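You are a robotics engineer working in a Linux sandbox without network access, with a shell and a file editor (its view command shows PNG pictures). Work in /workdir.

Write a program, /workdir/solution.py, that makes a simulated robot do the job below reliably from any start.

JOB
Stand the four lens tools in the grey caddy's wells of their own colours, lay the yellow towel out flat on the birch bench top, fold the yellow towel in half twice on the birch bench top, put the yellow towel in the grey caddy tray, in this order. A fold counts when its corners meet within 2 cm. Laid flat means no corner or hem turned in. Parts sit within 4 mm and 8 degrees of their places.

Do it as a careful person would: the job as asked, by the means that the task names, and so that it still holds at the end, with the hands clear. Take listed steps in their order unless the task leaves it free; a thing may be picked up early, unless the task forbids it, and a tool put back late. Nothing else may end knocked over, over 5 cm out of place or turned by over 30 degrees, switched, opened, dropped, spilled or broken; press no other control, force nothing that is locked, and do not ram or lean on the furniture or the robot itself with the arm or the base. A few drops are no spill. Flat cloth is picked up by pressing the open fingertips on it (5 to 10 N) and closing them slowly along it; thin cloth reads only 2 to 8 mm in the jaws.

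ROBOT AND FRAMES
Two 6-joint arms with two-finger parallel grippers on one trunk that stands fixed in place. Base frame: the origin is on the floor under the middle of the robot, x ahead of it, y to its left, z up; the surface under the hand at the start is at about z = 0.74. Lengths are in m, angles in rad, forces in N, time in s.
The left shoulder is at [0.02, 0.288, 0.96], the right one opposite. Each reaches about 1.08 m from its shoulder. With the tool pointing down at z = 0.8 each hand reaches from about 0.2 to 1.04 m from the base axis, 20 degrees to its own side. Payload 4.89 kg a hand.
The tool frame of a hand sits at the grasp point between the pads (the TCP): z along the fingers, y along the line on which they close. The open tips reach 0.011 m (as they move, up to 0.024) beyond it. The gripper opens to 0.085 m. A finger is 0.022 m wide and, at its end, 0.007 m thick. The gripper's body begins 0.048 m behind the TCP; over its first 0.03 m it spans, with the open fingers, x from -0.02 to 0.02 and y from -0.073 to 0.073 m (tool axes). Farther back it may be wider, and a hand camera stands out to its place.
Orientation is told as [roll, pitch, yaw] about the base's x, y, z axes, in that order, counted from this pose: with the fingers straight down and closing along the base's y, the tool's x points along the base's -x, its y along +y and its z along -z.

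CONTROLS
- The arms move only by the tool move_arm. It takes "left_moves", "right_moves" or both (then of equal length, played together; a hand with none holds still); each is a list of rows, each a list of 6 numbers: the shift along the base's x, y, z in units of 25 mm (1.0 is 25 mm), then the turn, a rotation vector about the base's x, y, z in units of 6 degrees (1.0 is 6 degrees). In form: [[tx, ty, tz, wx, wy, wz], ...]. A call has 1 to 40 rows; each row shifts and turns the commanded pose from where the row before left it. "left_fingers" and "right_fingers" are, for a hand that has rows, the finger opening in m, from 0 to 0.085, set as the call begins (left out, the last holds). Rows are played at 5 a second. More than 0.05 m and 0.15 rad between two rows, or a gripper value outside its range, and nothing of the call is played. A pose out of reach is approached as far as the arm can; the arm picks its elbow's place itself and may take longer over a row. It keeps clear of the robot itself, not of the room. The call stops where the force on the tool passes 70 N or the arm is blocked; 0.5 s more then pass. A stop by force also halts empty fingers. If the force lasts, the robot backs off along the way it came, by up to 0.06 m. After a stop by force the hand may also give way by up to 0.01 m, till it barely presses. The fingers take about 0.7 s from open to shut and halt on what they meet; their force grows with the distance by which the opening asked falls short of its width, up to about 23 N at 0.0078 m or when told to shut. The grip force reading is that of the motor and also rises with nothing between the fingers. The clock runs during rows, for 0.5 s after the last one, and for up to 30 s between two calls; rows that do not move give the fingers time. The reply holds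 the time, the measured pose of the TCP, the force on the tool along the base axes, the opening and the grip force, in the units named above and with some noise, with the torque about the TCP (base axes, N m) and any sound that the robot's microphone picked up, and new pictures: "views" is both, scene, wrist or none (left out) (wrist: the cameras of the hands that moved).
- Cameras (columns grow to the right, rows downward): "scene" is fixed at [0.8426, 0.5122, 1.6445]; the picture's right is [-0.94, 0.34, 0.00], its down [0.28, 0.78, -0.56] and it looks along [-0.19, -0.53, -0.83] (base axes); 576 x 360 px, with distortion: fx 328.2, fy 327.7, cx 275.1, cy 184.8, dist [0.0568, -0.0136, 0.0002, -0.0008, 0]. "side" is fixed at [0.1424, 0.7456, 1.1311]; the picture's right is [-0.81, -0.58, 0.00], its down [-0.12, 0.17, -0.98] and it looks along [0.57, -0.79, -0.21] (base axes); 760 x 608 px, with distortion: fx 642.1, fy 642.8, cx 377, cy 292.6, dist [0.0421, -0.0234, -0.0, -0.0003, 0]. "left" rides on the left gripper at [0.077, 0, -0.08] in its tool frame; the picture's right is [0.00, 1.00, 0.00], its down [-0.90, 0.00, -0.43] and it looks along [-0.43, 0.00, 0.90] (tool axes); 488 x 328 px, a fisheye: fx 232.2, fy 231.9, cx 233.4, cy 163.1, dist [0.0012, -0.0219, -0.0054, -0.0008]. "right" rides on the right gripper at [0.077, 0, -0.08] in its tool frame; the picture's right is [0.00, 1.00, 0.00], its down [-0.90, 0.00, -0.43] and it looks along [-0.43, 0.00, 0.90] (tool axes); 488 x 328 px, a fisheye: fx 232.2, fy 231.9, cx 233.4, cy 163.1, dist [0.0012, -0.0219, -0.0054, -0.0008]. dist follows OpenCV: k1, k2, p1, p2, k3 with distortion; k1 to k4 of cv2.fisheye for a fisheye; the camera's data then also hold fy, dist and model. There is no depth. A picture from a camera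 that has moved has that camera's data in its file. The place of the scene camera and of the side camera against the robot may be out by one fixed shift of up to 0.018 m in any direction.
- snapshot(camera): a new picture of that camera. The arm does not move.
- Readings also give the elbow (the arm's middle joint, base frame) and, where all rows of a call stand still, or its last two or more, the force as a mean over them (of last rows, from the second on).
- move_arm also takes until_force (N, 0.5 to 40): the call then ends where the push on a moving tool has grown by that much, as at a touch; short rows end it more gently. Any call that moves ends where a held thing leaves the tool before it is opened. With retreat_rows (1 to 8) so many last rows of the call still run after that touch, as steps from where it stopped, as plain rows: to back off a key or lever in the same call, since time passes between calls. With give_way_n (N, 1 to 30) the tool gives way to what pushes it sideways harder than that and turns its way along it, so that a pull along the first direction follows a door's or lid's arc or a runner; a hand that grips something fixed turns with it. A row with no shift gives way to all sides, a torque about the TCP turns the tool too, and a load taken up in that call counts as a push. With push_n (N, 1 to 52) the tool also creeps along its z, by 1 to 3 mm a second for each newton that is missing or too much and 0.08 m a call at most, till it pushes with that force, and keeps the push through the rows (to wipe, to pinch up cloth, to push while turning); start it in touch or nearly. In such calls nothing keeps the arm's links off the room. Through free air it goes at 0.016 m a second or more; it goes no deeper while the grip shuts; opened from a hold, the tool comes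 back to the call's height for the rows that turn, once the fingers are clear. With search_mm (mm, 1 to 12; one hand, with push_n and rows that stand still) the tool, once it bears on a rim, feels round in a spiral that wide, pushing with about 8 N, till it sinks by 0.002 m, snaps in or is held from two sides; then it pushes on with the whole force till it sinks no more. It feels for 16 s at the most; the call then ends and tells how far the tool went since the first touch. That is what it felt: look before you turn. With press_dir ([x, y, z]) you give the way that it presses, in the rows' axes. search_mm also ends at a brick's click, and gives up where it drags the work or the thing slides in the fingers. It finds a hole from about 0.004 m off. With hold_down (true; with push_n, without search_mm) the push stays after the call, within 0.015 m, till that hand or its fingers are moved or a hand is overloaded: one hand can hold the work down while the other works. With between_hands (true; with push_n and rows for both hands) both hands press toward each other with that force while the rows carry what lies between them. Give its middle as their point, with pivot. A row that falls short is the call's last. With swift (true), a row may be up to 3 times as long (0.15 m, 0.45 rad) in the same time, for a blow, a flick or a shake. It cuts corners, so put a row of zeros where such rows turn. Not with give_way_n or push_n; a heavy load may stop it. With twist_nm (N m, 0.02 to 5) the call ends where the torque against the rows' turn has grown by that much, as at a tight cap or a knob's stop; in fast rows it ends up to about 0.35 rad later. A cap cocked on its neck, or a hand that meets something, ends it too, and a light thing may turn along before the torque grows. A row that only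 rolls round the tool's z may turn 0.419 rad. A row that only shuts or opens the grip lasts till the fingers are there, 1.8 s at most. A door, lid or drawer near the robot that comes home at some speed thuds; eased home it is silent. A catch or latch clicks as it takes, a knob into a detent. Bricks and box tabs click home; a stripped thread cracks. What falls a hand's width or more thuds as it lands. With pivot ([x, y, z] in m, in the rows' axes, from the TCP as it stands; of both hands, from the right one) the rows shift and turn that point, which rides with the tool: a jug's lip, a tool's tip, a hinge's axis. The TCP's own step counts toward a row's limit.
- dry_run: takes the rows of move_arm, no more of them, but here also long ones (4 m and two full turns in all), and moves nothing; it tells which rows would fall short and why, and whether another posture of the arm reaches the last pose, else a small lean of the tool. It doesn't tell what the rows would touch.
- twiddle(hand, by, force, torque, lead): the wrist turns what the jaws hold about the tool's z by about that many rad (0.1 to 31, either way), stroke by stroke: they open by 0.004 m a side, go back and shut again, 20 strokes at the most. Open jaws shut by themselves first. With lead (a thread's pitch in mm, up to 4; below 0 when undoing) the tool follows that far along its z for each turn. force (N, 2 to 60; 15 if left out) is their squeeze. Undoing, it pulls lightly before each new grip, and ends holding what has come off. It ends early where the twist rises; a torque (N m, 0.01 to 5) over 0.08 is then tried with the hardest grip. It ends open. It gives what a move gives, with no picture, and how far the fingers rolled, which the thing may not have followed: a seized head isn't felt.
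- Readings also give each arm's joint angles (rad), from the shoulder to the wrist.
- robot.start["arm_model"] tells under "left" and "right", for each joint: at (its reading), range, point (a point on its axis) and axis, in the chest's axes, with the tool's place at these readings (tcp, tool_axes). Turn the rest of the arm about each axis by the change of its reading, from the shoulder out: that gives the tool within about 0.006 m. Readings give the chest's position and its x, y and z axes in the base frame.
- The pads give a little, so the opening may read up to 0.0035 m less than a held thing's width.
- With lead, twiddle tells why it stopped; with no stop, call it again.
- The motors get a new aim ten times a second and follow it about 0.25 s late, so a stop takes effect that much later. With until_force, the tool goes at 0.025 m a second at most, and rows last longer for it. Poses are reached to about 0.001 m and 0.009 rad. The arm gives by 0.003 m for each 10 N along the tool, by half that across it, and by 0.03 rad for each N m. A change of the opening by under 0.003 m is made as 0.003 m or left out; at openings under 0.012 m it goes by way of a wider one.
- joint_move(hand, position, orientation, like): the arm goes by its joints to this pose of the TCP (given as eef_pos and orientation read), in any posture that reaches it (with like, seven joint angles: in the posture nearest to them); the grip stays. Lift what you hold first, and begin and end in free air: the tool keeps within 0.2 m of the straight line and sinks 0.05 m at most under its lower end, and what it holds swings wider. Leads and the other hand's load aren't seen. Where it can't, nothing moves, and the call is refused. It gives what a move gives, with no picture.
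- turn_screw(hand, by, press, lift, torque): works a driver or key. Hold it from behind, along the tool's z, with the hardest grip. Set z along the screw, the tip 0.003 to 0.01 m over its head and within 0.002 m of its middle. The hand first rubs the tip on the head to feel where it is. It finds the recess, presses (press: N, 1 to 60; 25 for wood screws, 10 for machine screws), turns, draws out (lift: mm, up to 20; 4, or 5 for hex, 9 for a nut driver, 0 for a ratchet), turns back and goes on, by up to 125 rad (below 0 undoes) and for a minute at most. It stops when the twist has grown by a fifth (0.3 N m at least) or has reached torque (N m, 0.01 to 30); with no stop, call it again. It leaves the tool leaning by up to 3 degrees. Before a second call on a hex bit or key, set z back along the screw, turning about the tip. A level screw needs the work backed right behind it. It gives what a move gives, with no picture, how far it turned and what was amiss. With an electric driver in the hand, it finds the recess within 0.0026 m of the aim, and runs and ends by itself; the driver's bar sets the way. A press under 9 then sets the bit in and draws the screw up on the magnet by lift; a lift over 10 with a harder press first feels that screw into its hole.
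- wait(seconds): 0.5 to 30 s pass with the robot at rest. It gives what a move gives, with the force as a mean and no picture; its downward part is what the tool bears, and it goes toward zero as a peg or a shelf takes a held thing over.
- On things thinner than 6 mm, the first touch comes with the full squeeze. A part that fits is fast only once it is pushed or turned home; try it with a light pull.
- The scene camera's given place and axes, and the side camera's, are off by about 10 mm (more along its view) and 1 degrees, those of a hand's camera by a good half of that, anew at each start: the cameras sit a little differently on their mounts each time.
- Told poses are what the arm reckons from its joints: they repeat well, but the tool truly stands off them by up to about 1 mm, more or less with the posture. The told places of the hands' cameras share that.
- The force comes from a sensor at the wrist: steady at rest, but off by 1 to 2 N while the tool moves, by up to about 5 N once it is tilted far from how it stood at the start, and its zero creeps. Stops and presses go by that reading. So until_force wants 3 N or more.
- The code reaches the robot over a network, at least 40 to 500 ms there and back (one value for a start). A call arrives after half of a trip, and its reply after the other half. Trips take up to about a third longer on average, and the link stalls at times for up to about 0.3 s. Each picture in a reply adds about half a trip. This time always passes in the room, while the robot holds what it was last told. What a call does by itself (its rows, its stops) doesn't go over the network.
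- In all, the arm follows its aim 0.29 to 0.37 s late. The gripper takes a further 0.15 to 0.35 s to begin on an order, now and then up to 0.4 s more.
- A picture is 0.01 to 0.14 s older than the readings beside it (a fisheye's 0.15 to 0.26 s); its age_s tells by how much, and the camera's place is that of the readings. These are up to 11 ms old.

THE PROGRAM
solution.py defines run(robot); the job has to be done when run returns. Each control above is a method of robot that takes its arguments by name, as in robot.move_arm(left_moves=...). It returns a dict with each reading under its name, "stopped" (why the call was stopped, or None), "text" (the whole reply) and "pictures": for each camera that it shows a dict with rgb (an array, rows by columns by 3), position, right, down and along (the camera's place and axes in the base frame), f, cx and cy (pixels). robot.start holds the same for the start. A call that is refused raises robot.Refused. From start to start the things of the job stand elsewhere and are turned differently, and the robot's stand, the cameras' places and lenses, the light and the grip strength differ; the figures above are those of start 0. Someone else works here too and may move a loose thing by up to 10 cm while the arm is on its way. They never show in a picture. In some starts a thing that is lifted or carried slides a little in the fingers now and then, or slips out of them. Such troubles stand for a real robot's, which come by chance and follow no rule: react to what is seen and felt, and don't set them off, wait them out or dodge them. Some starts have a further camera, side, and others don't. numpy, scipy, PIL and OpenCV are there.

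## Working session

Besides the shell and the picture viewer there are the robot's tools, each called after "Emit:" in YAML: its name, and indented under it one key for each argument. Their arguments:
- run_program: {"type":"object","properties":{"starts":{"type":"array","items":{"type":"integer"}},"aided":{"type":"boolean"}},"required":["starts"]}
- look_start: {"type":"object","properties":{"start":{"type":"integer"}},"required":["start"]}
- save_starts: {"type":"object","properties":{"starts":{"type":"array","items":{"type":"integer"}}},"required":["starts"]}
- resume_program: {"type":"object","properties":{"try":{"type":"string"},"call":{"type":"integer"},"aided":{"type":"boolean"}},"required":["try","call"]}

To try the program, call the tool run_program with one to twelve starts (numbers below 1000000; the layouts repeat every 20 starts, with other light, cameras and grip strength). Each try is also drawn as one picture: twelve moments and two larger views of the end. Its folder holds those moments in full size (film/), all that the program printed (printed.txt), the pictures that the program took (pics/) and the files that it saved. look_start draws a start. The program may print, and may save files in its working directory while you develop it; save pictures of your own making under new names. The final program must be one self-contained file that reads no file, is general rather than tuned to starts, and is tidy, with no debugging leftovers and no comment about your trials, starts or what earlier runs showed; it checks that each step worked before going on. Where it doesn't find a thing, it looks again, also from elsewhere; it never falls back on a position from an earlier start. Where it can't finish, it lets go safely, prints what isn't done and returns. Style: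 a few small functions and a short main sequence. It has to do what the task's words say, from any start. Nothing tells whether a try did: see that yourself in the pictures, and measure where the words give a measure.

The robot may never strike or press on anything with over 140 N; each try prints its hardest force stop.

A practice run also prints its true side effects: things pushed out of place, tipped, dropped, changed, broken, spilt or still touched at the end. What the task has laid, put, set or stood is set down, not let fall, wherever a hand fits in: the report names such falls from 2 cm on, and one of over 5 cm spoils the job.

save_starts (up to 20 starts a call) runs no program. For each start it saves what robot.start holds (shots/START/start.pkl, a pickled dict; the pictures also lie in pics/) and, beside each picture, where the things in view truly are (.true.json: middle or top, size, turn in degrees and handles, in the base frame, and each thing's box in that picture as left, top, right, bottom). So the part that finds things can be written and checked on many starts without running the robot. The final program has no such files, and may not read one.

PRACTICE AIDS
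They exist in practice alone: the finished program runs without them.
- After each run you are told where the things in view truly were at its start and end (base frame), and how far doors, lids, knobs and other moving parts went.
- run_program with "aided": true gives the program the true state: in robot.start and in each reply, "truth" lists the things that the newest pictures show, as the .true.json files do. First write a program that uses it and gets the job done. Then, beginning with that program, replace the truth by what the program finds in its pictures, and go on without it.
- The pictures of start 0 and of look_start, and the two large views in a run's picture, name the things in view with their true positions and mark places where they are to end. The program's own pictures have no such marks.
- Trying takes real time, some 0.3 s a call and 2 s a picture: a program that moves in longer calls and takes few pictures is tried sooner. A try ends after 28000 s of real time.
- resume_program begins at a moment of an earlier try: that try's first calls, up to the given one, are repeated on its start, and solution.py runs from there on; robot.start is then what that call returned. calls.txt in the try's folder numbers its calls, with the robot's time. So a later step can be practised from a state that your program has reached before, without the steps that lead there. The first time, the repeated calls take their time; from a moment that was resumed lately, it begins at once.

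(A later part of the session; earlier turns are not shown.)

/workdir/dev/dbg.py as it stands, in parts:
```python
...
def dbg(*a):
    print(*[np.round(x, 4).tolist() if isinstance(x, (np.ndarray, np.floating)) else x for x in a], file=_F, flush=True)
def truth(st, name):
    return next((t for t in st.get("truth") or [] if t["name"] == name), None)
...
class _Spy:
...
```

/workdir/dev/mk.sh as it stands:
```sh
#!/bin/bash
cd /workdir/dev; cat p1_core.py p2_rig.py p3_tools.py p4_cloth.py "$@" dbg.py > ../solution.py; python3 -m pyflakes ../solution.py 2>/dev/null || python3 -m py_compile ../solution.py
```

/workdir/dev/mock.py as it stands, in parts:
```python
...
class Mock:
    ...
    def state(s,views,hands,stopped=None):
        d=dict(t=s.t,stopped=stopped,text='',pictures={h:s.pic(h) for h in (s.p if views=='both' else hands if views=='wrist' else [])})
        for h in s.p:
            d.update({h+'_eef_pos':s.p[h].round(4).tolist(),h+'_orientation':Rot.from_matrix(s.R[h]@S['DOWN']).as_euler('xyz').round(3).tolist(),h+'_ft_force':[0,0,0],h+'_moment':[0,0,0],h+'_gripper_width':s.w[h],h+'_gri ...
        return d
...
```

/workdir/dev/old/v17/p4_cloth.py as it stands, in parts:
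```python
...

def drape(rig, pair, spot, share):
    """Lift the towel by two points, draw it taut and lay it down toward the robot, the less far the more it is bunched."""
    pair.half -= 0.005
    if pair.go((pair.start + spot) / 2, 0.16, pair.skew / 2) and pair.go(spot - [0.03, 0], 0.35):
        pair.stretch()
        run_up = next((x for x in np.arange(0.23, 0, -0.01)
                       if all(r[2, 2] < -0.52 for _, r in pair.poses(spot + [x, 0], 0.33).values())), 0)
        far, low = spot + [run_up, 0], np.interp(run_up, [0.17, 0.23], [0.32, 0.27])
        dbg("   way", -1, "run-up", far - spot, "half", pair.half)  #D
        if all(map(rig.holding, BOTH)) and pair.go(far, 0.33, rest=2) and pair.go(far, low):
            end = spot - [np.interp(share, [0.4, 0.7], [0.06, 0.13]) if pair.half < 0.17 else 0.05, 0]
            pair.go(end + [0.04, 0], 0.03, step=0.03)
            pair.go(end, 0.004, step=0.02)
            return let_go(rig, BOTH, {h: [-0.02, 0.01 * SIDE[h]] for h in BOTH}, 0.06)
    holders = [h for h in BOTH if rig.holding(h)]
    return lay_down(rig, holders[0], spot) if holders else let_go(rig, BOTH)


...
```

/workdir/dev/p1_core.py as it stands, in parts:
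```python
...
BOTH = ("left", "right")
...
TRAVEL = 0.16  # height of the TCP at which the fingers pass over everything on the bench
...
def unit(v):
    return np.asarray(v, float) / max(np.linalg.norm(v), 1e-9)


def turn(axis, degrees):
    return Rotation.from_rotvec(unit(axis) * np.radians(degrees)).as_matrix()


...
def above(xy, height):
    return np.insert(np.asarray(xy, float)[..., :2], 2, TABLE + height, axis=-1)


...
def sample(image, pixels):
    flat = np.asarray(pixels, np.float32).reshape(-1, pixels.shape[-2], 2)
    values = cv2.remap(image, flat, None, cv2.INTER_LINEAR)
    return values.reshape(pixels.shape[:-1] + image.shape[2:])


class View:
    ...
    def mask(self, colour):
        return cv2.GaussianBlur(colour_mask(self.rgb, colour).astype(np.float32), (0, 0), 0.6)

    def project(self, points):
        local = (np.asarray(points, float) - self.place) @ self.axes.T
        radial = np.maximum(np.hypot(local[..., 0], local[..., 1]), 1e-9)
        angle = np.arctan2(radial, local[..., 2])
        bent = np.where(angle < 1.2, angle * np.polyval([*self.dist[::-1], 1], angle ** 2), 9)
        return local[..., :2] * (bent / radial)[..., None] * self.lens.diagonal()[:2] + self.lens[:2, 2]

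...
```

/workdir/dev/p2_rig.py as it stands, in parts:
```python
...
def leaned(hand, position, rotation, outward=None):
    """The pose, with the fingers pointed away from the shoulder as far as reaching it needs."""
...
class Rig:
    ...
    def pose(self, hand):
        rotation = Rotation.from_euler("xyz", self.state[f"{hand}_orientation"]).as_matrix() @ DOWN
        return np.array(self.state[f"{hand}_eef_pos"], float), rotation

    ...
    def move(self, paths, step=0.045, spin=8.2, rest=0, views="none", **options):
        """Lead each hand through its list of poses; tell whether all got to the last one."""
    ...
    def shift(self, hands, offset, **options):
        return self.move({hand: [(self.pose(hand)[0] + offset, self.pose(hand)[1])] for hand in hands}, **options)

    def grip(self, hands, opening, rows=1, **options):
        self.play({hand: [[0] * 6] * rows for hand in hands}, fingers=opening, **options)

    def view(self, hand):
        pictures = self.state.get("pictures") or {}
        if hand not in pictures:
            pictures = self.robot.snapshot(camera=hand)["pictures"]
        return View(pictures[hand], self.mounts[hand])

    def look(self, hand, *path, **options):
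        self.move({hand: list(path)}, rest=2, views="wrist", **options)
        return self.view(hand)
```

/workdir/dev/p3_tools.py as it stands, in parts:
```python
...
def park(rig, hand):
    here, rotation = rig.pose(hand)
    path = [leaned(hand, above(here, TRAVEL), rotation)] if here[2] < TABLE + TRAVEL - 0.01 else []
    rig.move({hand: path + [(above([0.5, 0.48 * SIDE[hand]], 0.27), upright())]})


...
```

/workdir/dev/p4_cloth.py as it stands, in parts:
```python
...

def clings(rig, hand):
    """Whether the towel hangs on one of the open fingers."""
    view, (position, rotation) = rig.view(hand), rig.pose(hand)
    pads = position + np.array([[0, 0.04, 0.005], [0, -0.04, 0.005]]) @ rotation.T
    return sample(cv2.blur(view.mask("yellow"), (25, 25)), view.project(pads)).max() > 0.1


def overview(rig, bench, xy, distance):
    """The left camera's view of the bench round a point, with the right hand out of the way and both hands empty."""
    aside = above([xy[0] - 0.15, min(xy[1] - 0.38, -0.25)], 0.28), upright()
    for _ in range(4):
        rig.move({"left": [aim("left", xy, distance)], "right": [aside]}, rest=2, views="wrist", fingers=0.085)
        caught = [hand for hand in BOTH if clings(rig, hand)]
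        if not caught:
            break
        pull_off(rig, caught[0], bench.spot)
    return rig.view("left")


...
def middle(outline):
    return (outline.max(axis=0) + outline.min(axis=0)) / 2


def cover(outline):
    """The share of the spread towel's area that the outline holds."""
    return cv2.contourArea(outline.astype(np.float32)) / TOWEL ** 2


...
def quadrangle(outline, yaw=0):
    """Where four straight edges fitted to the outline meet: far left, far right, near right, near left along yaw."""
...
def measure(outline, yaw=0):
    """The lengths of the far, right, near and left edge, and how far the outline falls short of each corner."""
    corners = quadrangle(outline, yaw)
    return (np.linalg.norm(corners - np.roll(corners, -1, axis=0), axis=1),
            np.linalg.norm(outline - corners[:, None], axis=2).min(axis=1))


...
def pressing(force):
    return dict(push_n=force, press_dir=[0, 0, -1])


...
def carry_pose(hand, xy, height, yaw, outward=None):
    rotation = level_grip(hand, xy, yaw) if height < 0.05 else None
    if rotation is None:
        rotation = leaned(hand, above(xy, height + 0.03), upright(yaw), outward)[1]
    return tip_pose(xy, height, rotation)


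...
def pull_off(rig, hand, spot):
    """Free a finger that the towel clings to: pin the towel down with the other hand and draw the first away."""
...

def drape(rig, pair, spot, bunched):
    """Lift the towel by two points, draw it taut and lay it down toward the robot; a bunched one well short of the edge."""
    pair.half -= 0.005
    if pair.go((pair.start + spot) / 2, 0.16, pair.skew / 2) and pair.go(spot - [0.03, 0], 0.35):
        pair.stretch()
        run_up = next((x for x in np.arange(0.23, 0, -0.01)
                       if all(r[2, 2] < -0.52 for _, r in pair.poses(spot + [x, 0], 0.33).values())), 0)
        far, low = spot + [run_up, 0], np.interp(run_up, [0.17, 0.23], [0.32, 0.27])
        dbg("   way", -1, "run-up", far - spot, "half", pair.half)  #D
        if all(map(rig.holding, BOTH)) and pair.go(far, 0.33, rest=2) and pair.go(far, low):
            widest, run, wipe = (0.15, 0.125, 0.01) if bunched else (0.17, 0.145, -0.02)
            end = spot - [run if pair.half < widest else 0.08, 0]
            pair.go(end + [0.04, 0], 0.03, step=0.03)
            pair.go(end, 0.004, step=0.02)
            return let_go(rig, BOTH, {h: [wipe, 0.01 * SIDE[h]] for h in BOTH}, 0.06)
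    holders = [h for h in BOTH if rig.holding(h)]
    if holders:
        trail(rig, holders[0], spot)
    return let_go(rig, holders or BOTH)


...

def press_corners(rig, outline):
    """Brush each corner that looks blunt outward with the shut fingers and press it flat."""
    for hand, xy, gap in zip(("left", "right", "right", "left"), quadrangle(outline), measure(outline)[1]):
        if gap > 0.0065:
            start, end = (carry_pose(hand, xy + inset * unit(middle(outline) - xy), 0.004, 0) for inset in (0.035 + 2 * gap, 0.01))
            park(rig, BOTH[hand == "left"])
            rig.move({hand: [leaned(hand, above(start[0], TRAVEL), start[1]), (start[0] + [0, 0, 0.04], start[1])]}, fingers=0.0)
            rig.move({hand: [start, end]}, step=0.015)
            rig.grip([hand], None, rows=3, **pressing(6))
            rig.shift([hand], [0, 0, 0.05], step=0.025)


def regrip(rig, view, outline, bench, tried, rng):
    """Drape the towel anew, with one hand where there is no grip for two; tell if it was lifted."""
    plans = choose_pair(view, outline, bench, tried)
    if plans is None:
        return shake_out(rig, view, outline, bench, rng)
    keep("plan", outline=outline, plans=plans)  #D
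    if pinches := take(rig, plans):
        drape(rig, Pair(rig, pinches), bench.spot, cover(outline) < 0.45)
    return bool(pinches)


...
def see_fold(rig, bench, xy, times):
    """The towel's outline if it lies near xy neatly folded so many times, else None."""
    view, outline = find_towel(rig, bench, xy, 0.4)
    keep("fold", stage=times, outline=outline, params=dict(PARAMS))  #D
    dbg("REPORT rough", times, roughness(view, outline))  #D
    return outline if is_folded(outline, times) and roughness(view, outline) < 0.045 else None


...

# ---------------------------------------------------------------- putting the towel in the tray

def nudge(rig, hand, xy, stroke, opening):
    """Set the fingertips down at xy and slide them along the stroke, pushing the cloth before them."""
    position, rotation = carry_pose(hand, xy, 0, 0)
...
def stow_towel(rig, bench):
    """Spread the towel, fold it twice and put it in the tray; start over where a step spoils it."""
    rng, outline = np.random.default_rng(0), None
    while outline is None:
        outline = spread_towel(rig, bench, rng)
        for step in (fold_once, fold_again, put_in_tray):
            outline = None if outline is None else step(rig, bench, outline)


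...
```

View /tmp/a.png

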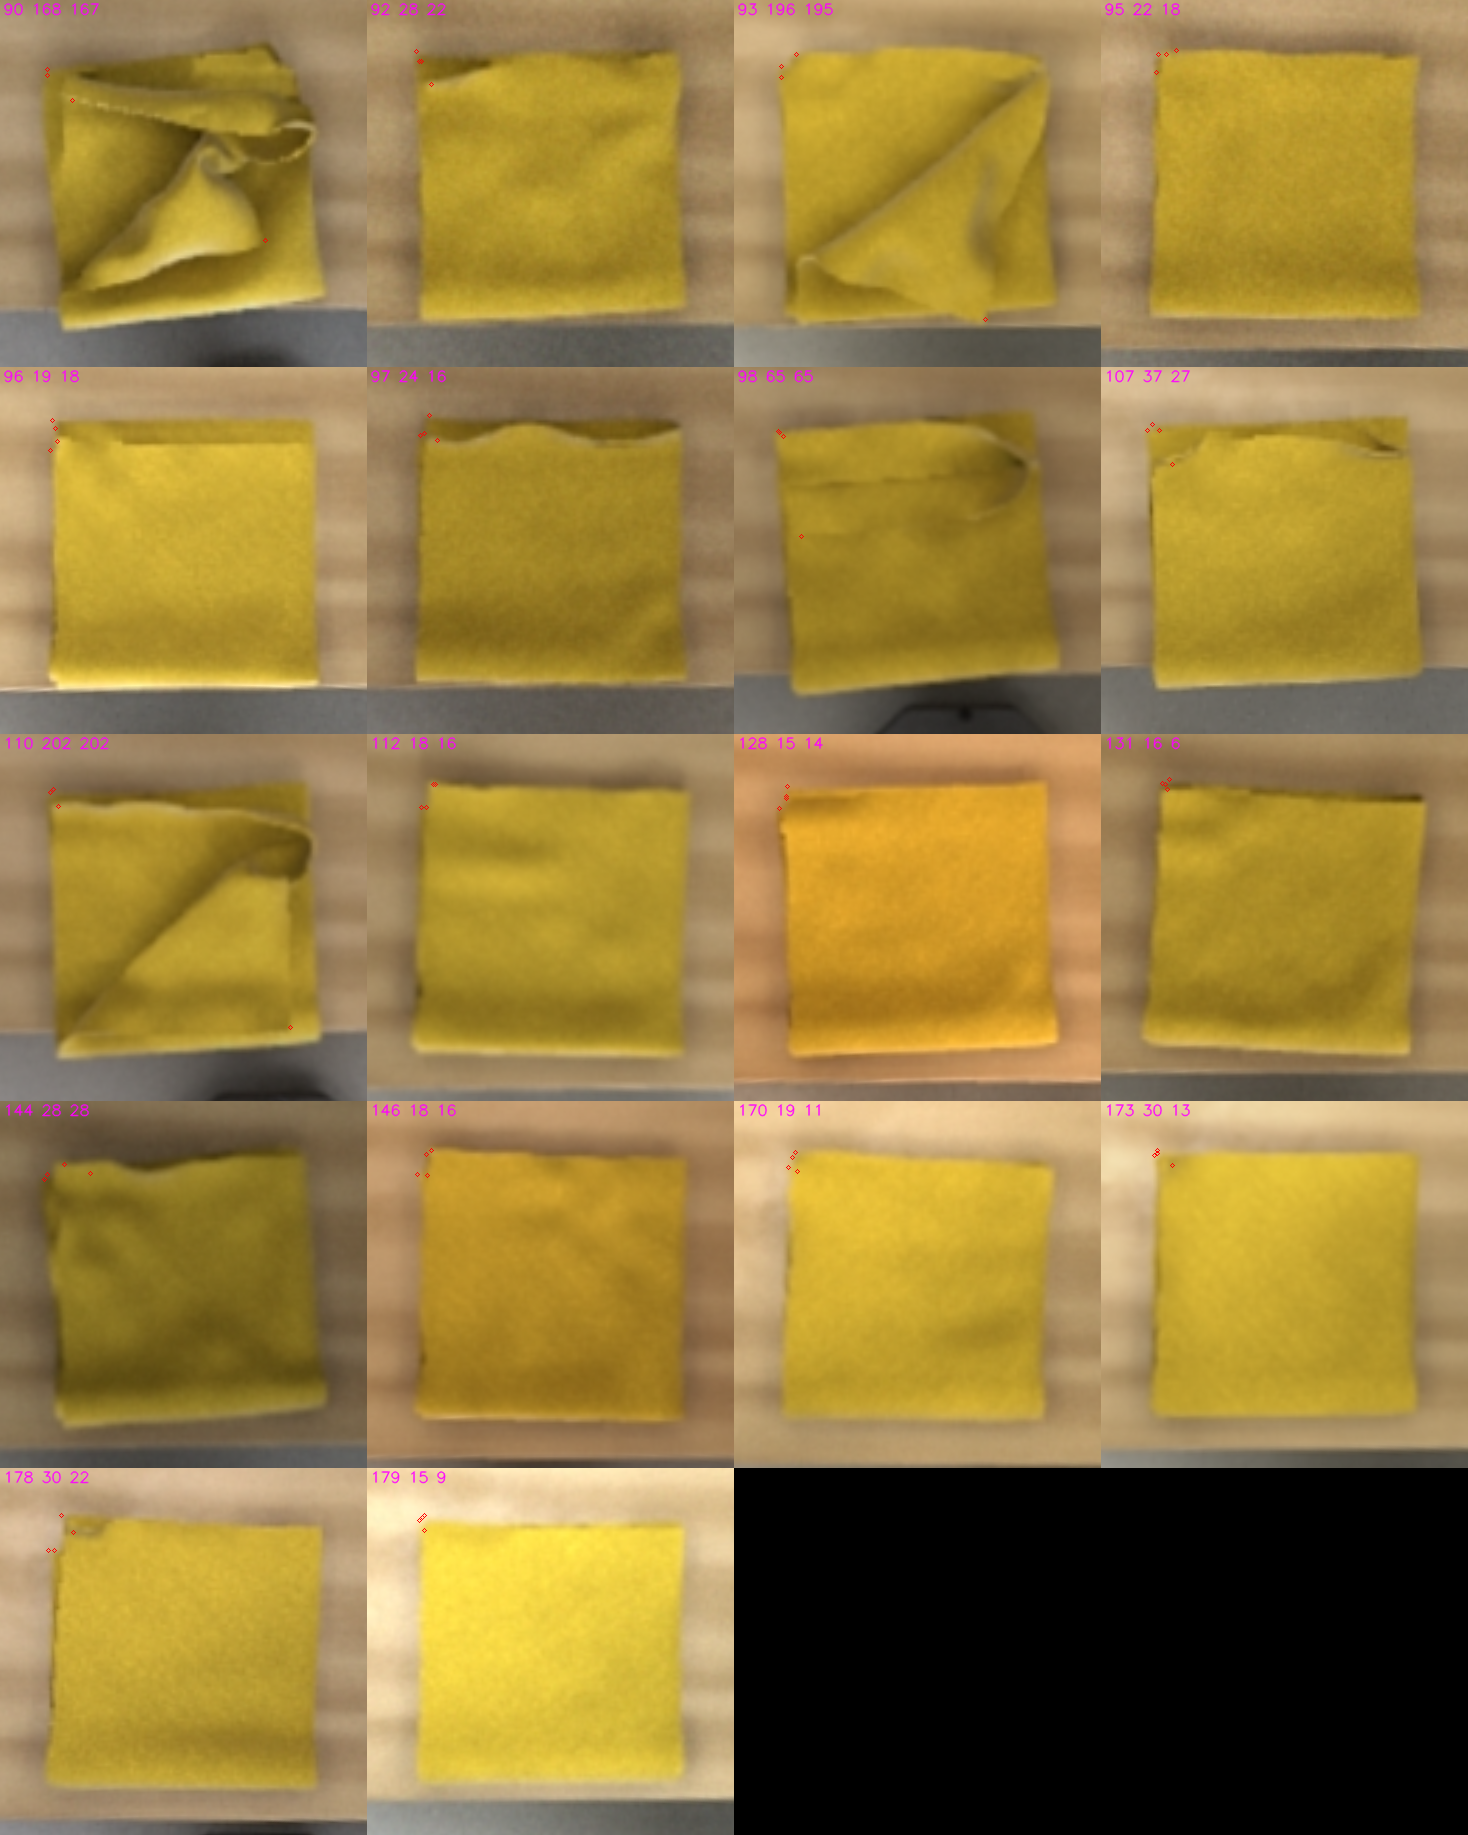

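```bash
cd /workdir/dev; mkdir -p old/v18; cp p?_*.py e9.py old/v18/; python3 - <<'E'
s=open('p4_cloth.py').read()
def rep(a,b):
    global s
    assert s.count(a)==1,(s.count(a),a)
    s=s.replace(a,b)
rep('''def clings(rig, hand):
    """Whether the towel hangs on one of the open fingers."""
    view, (position, rotation) = rig.view(hand), rig.pose(hand)
    pads = position + np.array([[0, 0.04, 0.005], [0, -0.04, 0.005]]) @ rotation.T
    return sample(cv2.blur(view.mask("yellow"), (25, 25)), view.project(pads)).max() > 0.1
''','''def clings(rig, hand):
    """Whether the towel hangs on an open finger: it shows at the pads, and still does when they point ahead."""
    def shows(view):
        position, rotation = rig.pose(hand)
        pads = position + np.array([[0, 0.04, 0.005], [0, -0.04, 0.005]]) @ rotation.T
        dbg("   clings", hand, sample(cv2.blur(view.mask("yellow"), (25, 25)), view.project(pads)).max())  #D
        return sample(cv2.blur(view.mask("yellow"), (25, 25)), view.project(pads)).max() > 0.1

    here, turned = rig.pose(hand)
    return shows(rig.view(hand)) and shows(rig.look(hand, (here, turn([0, 1, 0], -30) @ turned)))
''')
rep('''        caught = [hand for hand in BOTH if clings(rig, hand)]
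        if not caught:
            break
        pull_off(rig, caught[0], bench.spot)
    return rig.view("left")
''','''        view, caught = rig.view("left"), [hand for hand in BOTH if clings(rig, hand)]
        if not caught:
            break
        pull_off(rig, caught[0], bench.spot)
    return view
''')
rep('''def drape(rig, pair, spot, bunched):
    """Lift the towel by two points, draw it taut and lay it down toward the robot; a bunched one well short of the edge."""
''','''def drape(rig, pair, spot, share):
    """Lift the towel by two points, draw it taut and lay it down toward the robot, a bunched one short of the edge."""
''')
rep('''            widest, run, wipe = (0.15, 0.125, 0.01) if bunched else (0.17, 0.145, -0.02)
            end = spot - [run if pair.half < widest else 0.08, 0]
''','''            widest, run, wipe = (0.15, 0.125, 0.01) if share < 0.45 else (0.17, 0.145, -0.02)
            end = spot - [run if pair.half < widest and share > 0.22 else 0.08, 0]
''')
rep('''bench.spot, cover(outline) < 0.45)''','''bench.spot, cover(outline))''')
rep('''def press_corners(rig, outline):
    """Brush each corner that looks blunt outward with the shut fingers and press it flat."""
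    for hand, xy, gap in zip(("left", "right", "right", "left"), quadrangle(outline), measure(outline)[1]):
        if gap > 0.0065:
            start, end = (carry_pose(hand, xy + inset * unit(middle(outline) - xy), 0.004, 0) for inset in (0.035 + 2 * gap, 0.01))
            park(rig, BOTH[hand == "left"])
            rig.move({hand: [leaned(hand, above(start[0], TRAVEL), start[1]), (start[0] + [0, 0, 0.04], start[1])]}, fingers=0.0)
            rig.move({hand: [start, end]}, step=0.015)
            rig.grip([hand], None, rows=3, **pressing(6))
            rig.shift([hand], [0, 0, 0.05], step=0.025)
''','''def brush(rig, hand, outline, corner, length, height):
    """Brush a corner outward with the shut fingers and press it flat."""
    start, end = (carry_pose(hand, corner + inset * unit(middle(outline) - corner), height, 0) for inset in (length, 0.01))
    park(rig, BOTH[hand == "left"])
    rig.move({hand: [leaned(hand, above(start[0], TRAVEL), start[1]), (start[0] + [0, 0, 0.04], start[1])]}, fingers=0.0)
    rig.move({hand: [start, end]}, step=0.015)
    rig.grip([hand], None, rows=3, **pressing(6))
    rig.shift([hand], [0, 0, 0.05], step=0.025)


def brush_blunt_corners(rig, outline):
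    for hand, corner, gap in zip(("left", "right", "right", "left"), quadrangle(outline), measure(outline)[1]):
        if gap > 0.0065:
            brush(rig, hand, outline, corner, 0.035 + 2 * gap, 0.004)
''')
rep('''            press_corners(rig, outline)
''','''            brush_blunt_corners(rig, outline)
''')
rep('''

# ---------------------------------------------------------------- putting the towel in the tray
''','''

def pat_down(rig, bench, outline):
    """Press the folded towel's four corners onto each other."""
    brush(rig, "left", outline, quadrangle(outline)[0], 0.048, 0.012)
    return see_fold(rig, bench, middle(outline), 2)


# ---------------------------------------------------------------- putting the towel in the tray
''')
rep('''(fold_once, fold_again, put_in_tray)''','''(fold_once, fold_again, pat_down, put_in_tray)''')
open('p4_cloth.py','w').write(s)
E
cat > e9.py <<'E'


PARAMS, PATIENCE = {}, 900
WATCH = set()
def spread(folds):
    t = _Spy.it.truth.get("yellow towel")
    if not t: return None
    c = np.array(t["own_corners"]); d = sorted(round(1000 * np.linalg.norm(a - b)) for a, b in itertools.combinations(c, 2))
    return "TRUE", (d[:2] if folds == 1 else d), t["top_z"]
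_put = put_in_tray
def put_in_tray(rig, bench, outline):
    out = _put(rig, bench, outline)
    if out is not None and rig.state["t"] < 520 and not PARAMS:
        PARAMS["forced"] = 1; dbg("FORCED REDO")
        return None
    return out
E
./mk.sh e9.py; cat mock.py | head -60; timeout 500 python3 mock.py 0.852 0.2 1 | tail -5
```

```text
"""Kinematic stand-in with painted pictures: only for catching exceptions and unreachable poses."""
import sys,pickle,os,time; import numpy as np, cv2
from scipy.spatial.transform import Rotation as Rot
os.makedirs('/tmp/mock',exist_ok=True); src=open('/workdir/solution.py').read(); os.chdir('/tmp/mock')
S={}; exec(compile(src,'/workdir/solution.py','exec'),S)
sys.path.insert(0,'/workdir/dev'); import ik
Q={h:None for h in ('left','right')}
bx,by=(float(a) for a in sys.argv[1:3]); front=bx-0.3325; wells=np.array([front+0.134,by-0.5,0])
st0=pickle.load(open('/workdir/shots/0/start.pkl','rb')); P0=st0['pictures']['left']
COL=dict(red=(170,35,40),orange=(210,100,20),green=(40,120,50),blue=(30,80,170))
class Refused(Exception): pass
class Mock:
    Refused=Refused
    def __init__(s):
        s.p={h:np.array(st0[h+'_eef_pos']) for h in ('left','right')}; s.R={h:S['DOWN'].copy() for h in s.p}; s.w={h:0.085 for h in s.p}
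        s.tools={c:np.array([front+0.05,wells[1]-0.1+0.1*i,0.74]) for i,c in enumerate(COL)}; s.held=None; s.t=0; s.n=0; s.cloth={h:False for h in s.p}
        c=np.array([front+0.19,wells[1]+0.34]); a=0.156
        T=S['turn']([0,0,1],-20)[:2,:2]; sq=[(a,a),(a,-a),(-a,-a),(-a,a)]
        s.shapes=[c+np.array(q) for q in ([(0.1,0),(0.03,0.03),(0,0.1),(-0.1,0.02),(-0.02,-0.1)],[(-0.14,0.21),(-0.14,-0.21),(0.08,0.02)])+([(a,a),(a,-a),(-a+0.03,-a),(-a+0.03,a)],)+(sq,)*int(sys.argv[3])+(np.array([(a,a/2),(a,-a/2),(-a,-a/2),(-a,a/2)])+[-0.062,0.0],np.array(sq)/2+[-0.1,-0.03],[(0.17,-0.26),(0.17,-0.42),(0.01,-0.42),(0.01,-0.26)])]
        s.start=s.state('both',[])
    def pic(s,h):
        R,p=s.R[h],s.p[h]; ax=np.array([[0,1,0],[-0.9026,0,-0.4305],[-0.4305,0,0.9026]])@R.T
        d=dict(P0,position=p+R@[0.077,0,-0.08],right=ax[0],down=ax[1],along=ax[2]); v=S['View'](d,np.zeros(6))
        im=np.full((328,488,3),90,np.uint8); px=np.mgrid[0:328,0:488][::-1].reshape(2,-1).T
        if not hasattr(s,'loc'): s.loc=v.rays(px)@ax.T
        r=s.loc@ax; xy=v.place[:2]+r[:,:2]*((0.74-v.place[2])/np.minimum(r[:,2:],-1e-3)); f=im.reshape(-1,3)
        f[(xy[:,0]>front)&(xy[:,0]<front+0.665)&(xy[:,1]>by-0.7)&(xy[:,1]<by+0.7)]=(190,157,107)
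        f[(abs(xy[:,0]-wells[0]-0.114)<0.14)&(abs(xy[:,1]-wells[1])<0.118)]=(60,60,62)
        f[np.linalg.norm(xy-[front+0.22,wells[1]+0.66],axis=1)<0.1]=(30,110,110)
        m=cv2.fillPoly(np.zeros((2000,2000),np.uint8),[np.round((s.shapes[0]+[0,1])*1000).astype(np.int32)],1)
        ij=np.clip(np.round((xy+[0,1])*1000),0,1999).astype(int); f[m[ij[:,1],ij[:,0]]>0]=(190,160,45)
        a=np.linspace(0,6.283,24); ring=np.c_[np.cos(a),np.sin(a),0*a]; discs=[]
        for c,t in S['TOOLS'].items():
            discs+=[(np.r_[S['well_place'](wells,c),0.74+z],t.well_radius/1000,COL[c]) for z in np.linspace(0.003,0.0265,12)]
            pr=np.array(t.profile)/1000
            discs+=[(s.tools[c]+[0,0,z],np.interp(z,*pr.T),COL[c] if z<=pr[t.coloured-1,0] else (220,220,220)) for z in np.linspace(0,pr[-1,0],40)]
        for c,r,col in sorted(discs,key=lambda d:d[0][2]):
            q=v.project(c+r*ring)
            if abs(q).max()<900: cv2.fillConvexPoly(im,np.round(q*16).astype(np.int32),col,cv2.LINE_AA,4)
        return dict(d,rgb=im)
    def state(s,views,hands,stopped=None):
        d=dict(t=s.t,stopped=stopped,text='',pictures={h:s.pic(h) for h in (s.p if views=='both' else hands if views=='wrist' else [])})
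        for h in s.p:
            d.update({h+'_eef_pos':s.p[h].round(4).tolist(),h+'_orientation':Rot.from_matrix(s.R[h]@S['DOWN']).as_euler('xyz').round(3).tolist(),h+'_ft_force':[0,0,0],h+'_moment':[0,0,0],h+'_gripper_width':s.w[h],h+'_gripper_force':0 if s.w[h]>0.01 and not (s.held and h=="right") else 30})
        return d
    def dry_run(s,**k):
        assert all(len(v)<=40 for v in k.values()); return dict(stopped=None,text='every row is in reach')
    def snapshot(s,camera): return dict(stopped=None,text='',pictures={camera:s.pic(camera)})
    def move_arm(s,views='none',**k):
        hands=[h for h in s.p if h+'_moves' in k]; stopped=None; drop=False
        assert len({len(k[h+'_moves']) for h in hands})==1
        for h in hands:
            rows=np.array(k[h+'_moves']); assert len(rows)<=40 and np.linalg.norm(rows[:,:3],axis=1).max()<=2 and np.linalg.norm(rows[:,3:],axis=1).max()*6<=8.59
            w=k.get(h+'_fingers')
            if w is not None:
                assert 0<=w<=0.085; s.w[h]=w
                near=[c for c,q in s.tools.items() if np.linalg.norm(q[:2]-s.p[h][:2])<0.01 and s.p[h][2]<q[2]+0.08]
                if w==0 and near: s.held=near[0]; s.w[h]=S['TOOLS'][near[0]].grip_width
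                elif w==0: s.cloth[h]='push_n' in k or s.p[h][0]<front+0.03; s.w[h]=0.002*s.cloth[h]
                else:
Not done: the towel (the towel could not be laid flat).
done
```

```bash
cd /tmp/mock; grep -n "FOLD\|FORCED\|Traceback\|REPORT tray" dbg.txt | cut -c1-150 | head; awk '/^FOLD2/{c++} c==1' dbg.txt | cut -c1-170 | head -14
```

```text
199:FOLD1 [0.1546, 0.3113, 0.1559, 0.3081] [0.0005, 0.001, 0.0021, 0.0014] None [0] {}
223:FOLD2 [0.1542, 0.1547, 0.1562, 0.1535] [0.0007, 0.0008, 0.0016, 0.0012] None [0] {}
233:FOLD2 [0.1545, 0.1552, 0.1561, 0.1551] [0.0009, 0.0007, 0.0004, 0.0018] None [0] {}
265:REPORT tray [-0.0737, -0.0792] [0.0844, 0.079] None
266:FOLD2 [0.1564, 0.1572, 0.1574, 0.1571] [0.0008, 0.0004, 0.0015, 0.0007] None [0] {}
272:REPORT tray [-0.062, -0.0792] [0.0952, 0.079] None
273:FORCED REDO
FOLD2 [0.1542, 0.1547, 0.1562, 0.1535] [0.0007, 0.0008, 0.0016, 0.0012] None [0] {}
#157 t=298.2 r=16 4 R [0.5, -0.48, 1.01] [0, 0, 0] F[0, 0, 0] w0.0850/0 {} 
#158 t=300.0 r=16 6 L [0.6526, 0.0534, 0.816] [0, 0, 0] F[0, 0, 0] w0.0000/30 {'left_fingers': 0.0} 
#159 t=301.8 r=16 6 L [0.6795, 0.0801, 0.776] [0, 0, 0] F[0, 0, 0] w0.0000/30 {} 
#160 t=303.0 r=16 3 L [0.6795, 0.0801, 0.7655] [0, 0, 0] F[0, 0, 0] w0.0000/30 {'push_n': 6, 'press_dir': [0, 0, -1]} 
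#161 t=304.2 r=16 3 L [0.6795, 0.0801, 0.8155] [0, 0, 0] F[0, 0, 0] w0.0000/30 {} 
#162 t=306.4 r=16 8 L [0.6649, 0.0101, 1.0457] [0, 12, 0] F[0, 0, 0] w0.0850/0 R [0.459, -0.37, 1.02] [0, 0, 0] F[0, 0, 0] w0.0850/0 {'views': 'wrist', 'left_fingers': 0.
   clings left 0.0
   clings right 0.0
REPORT rough 2 0.0
```

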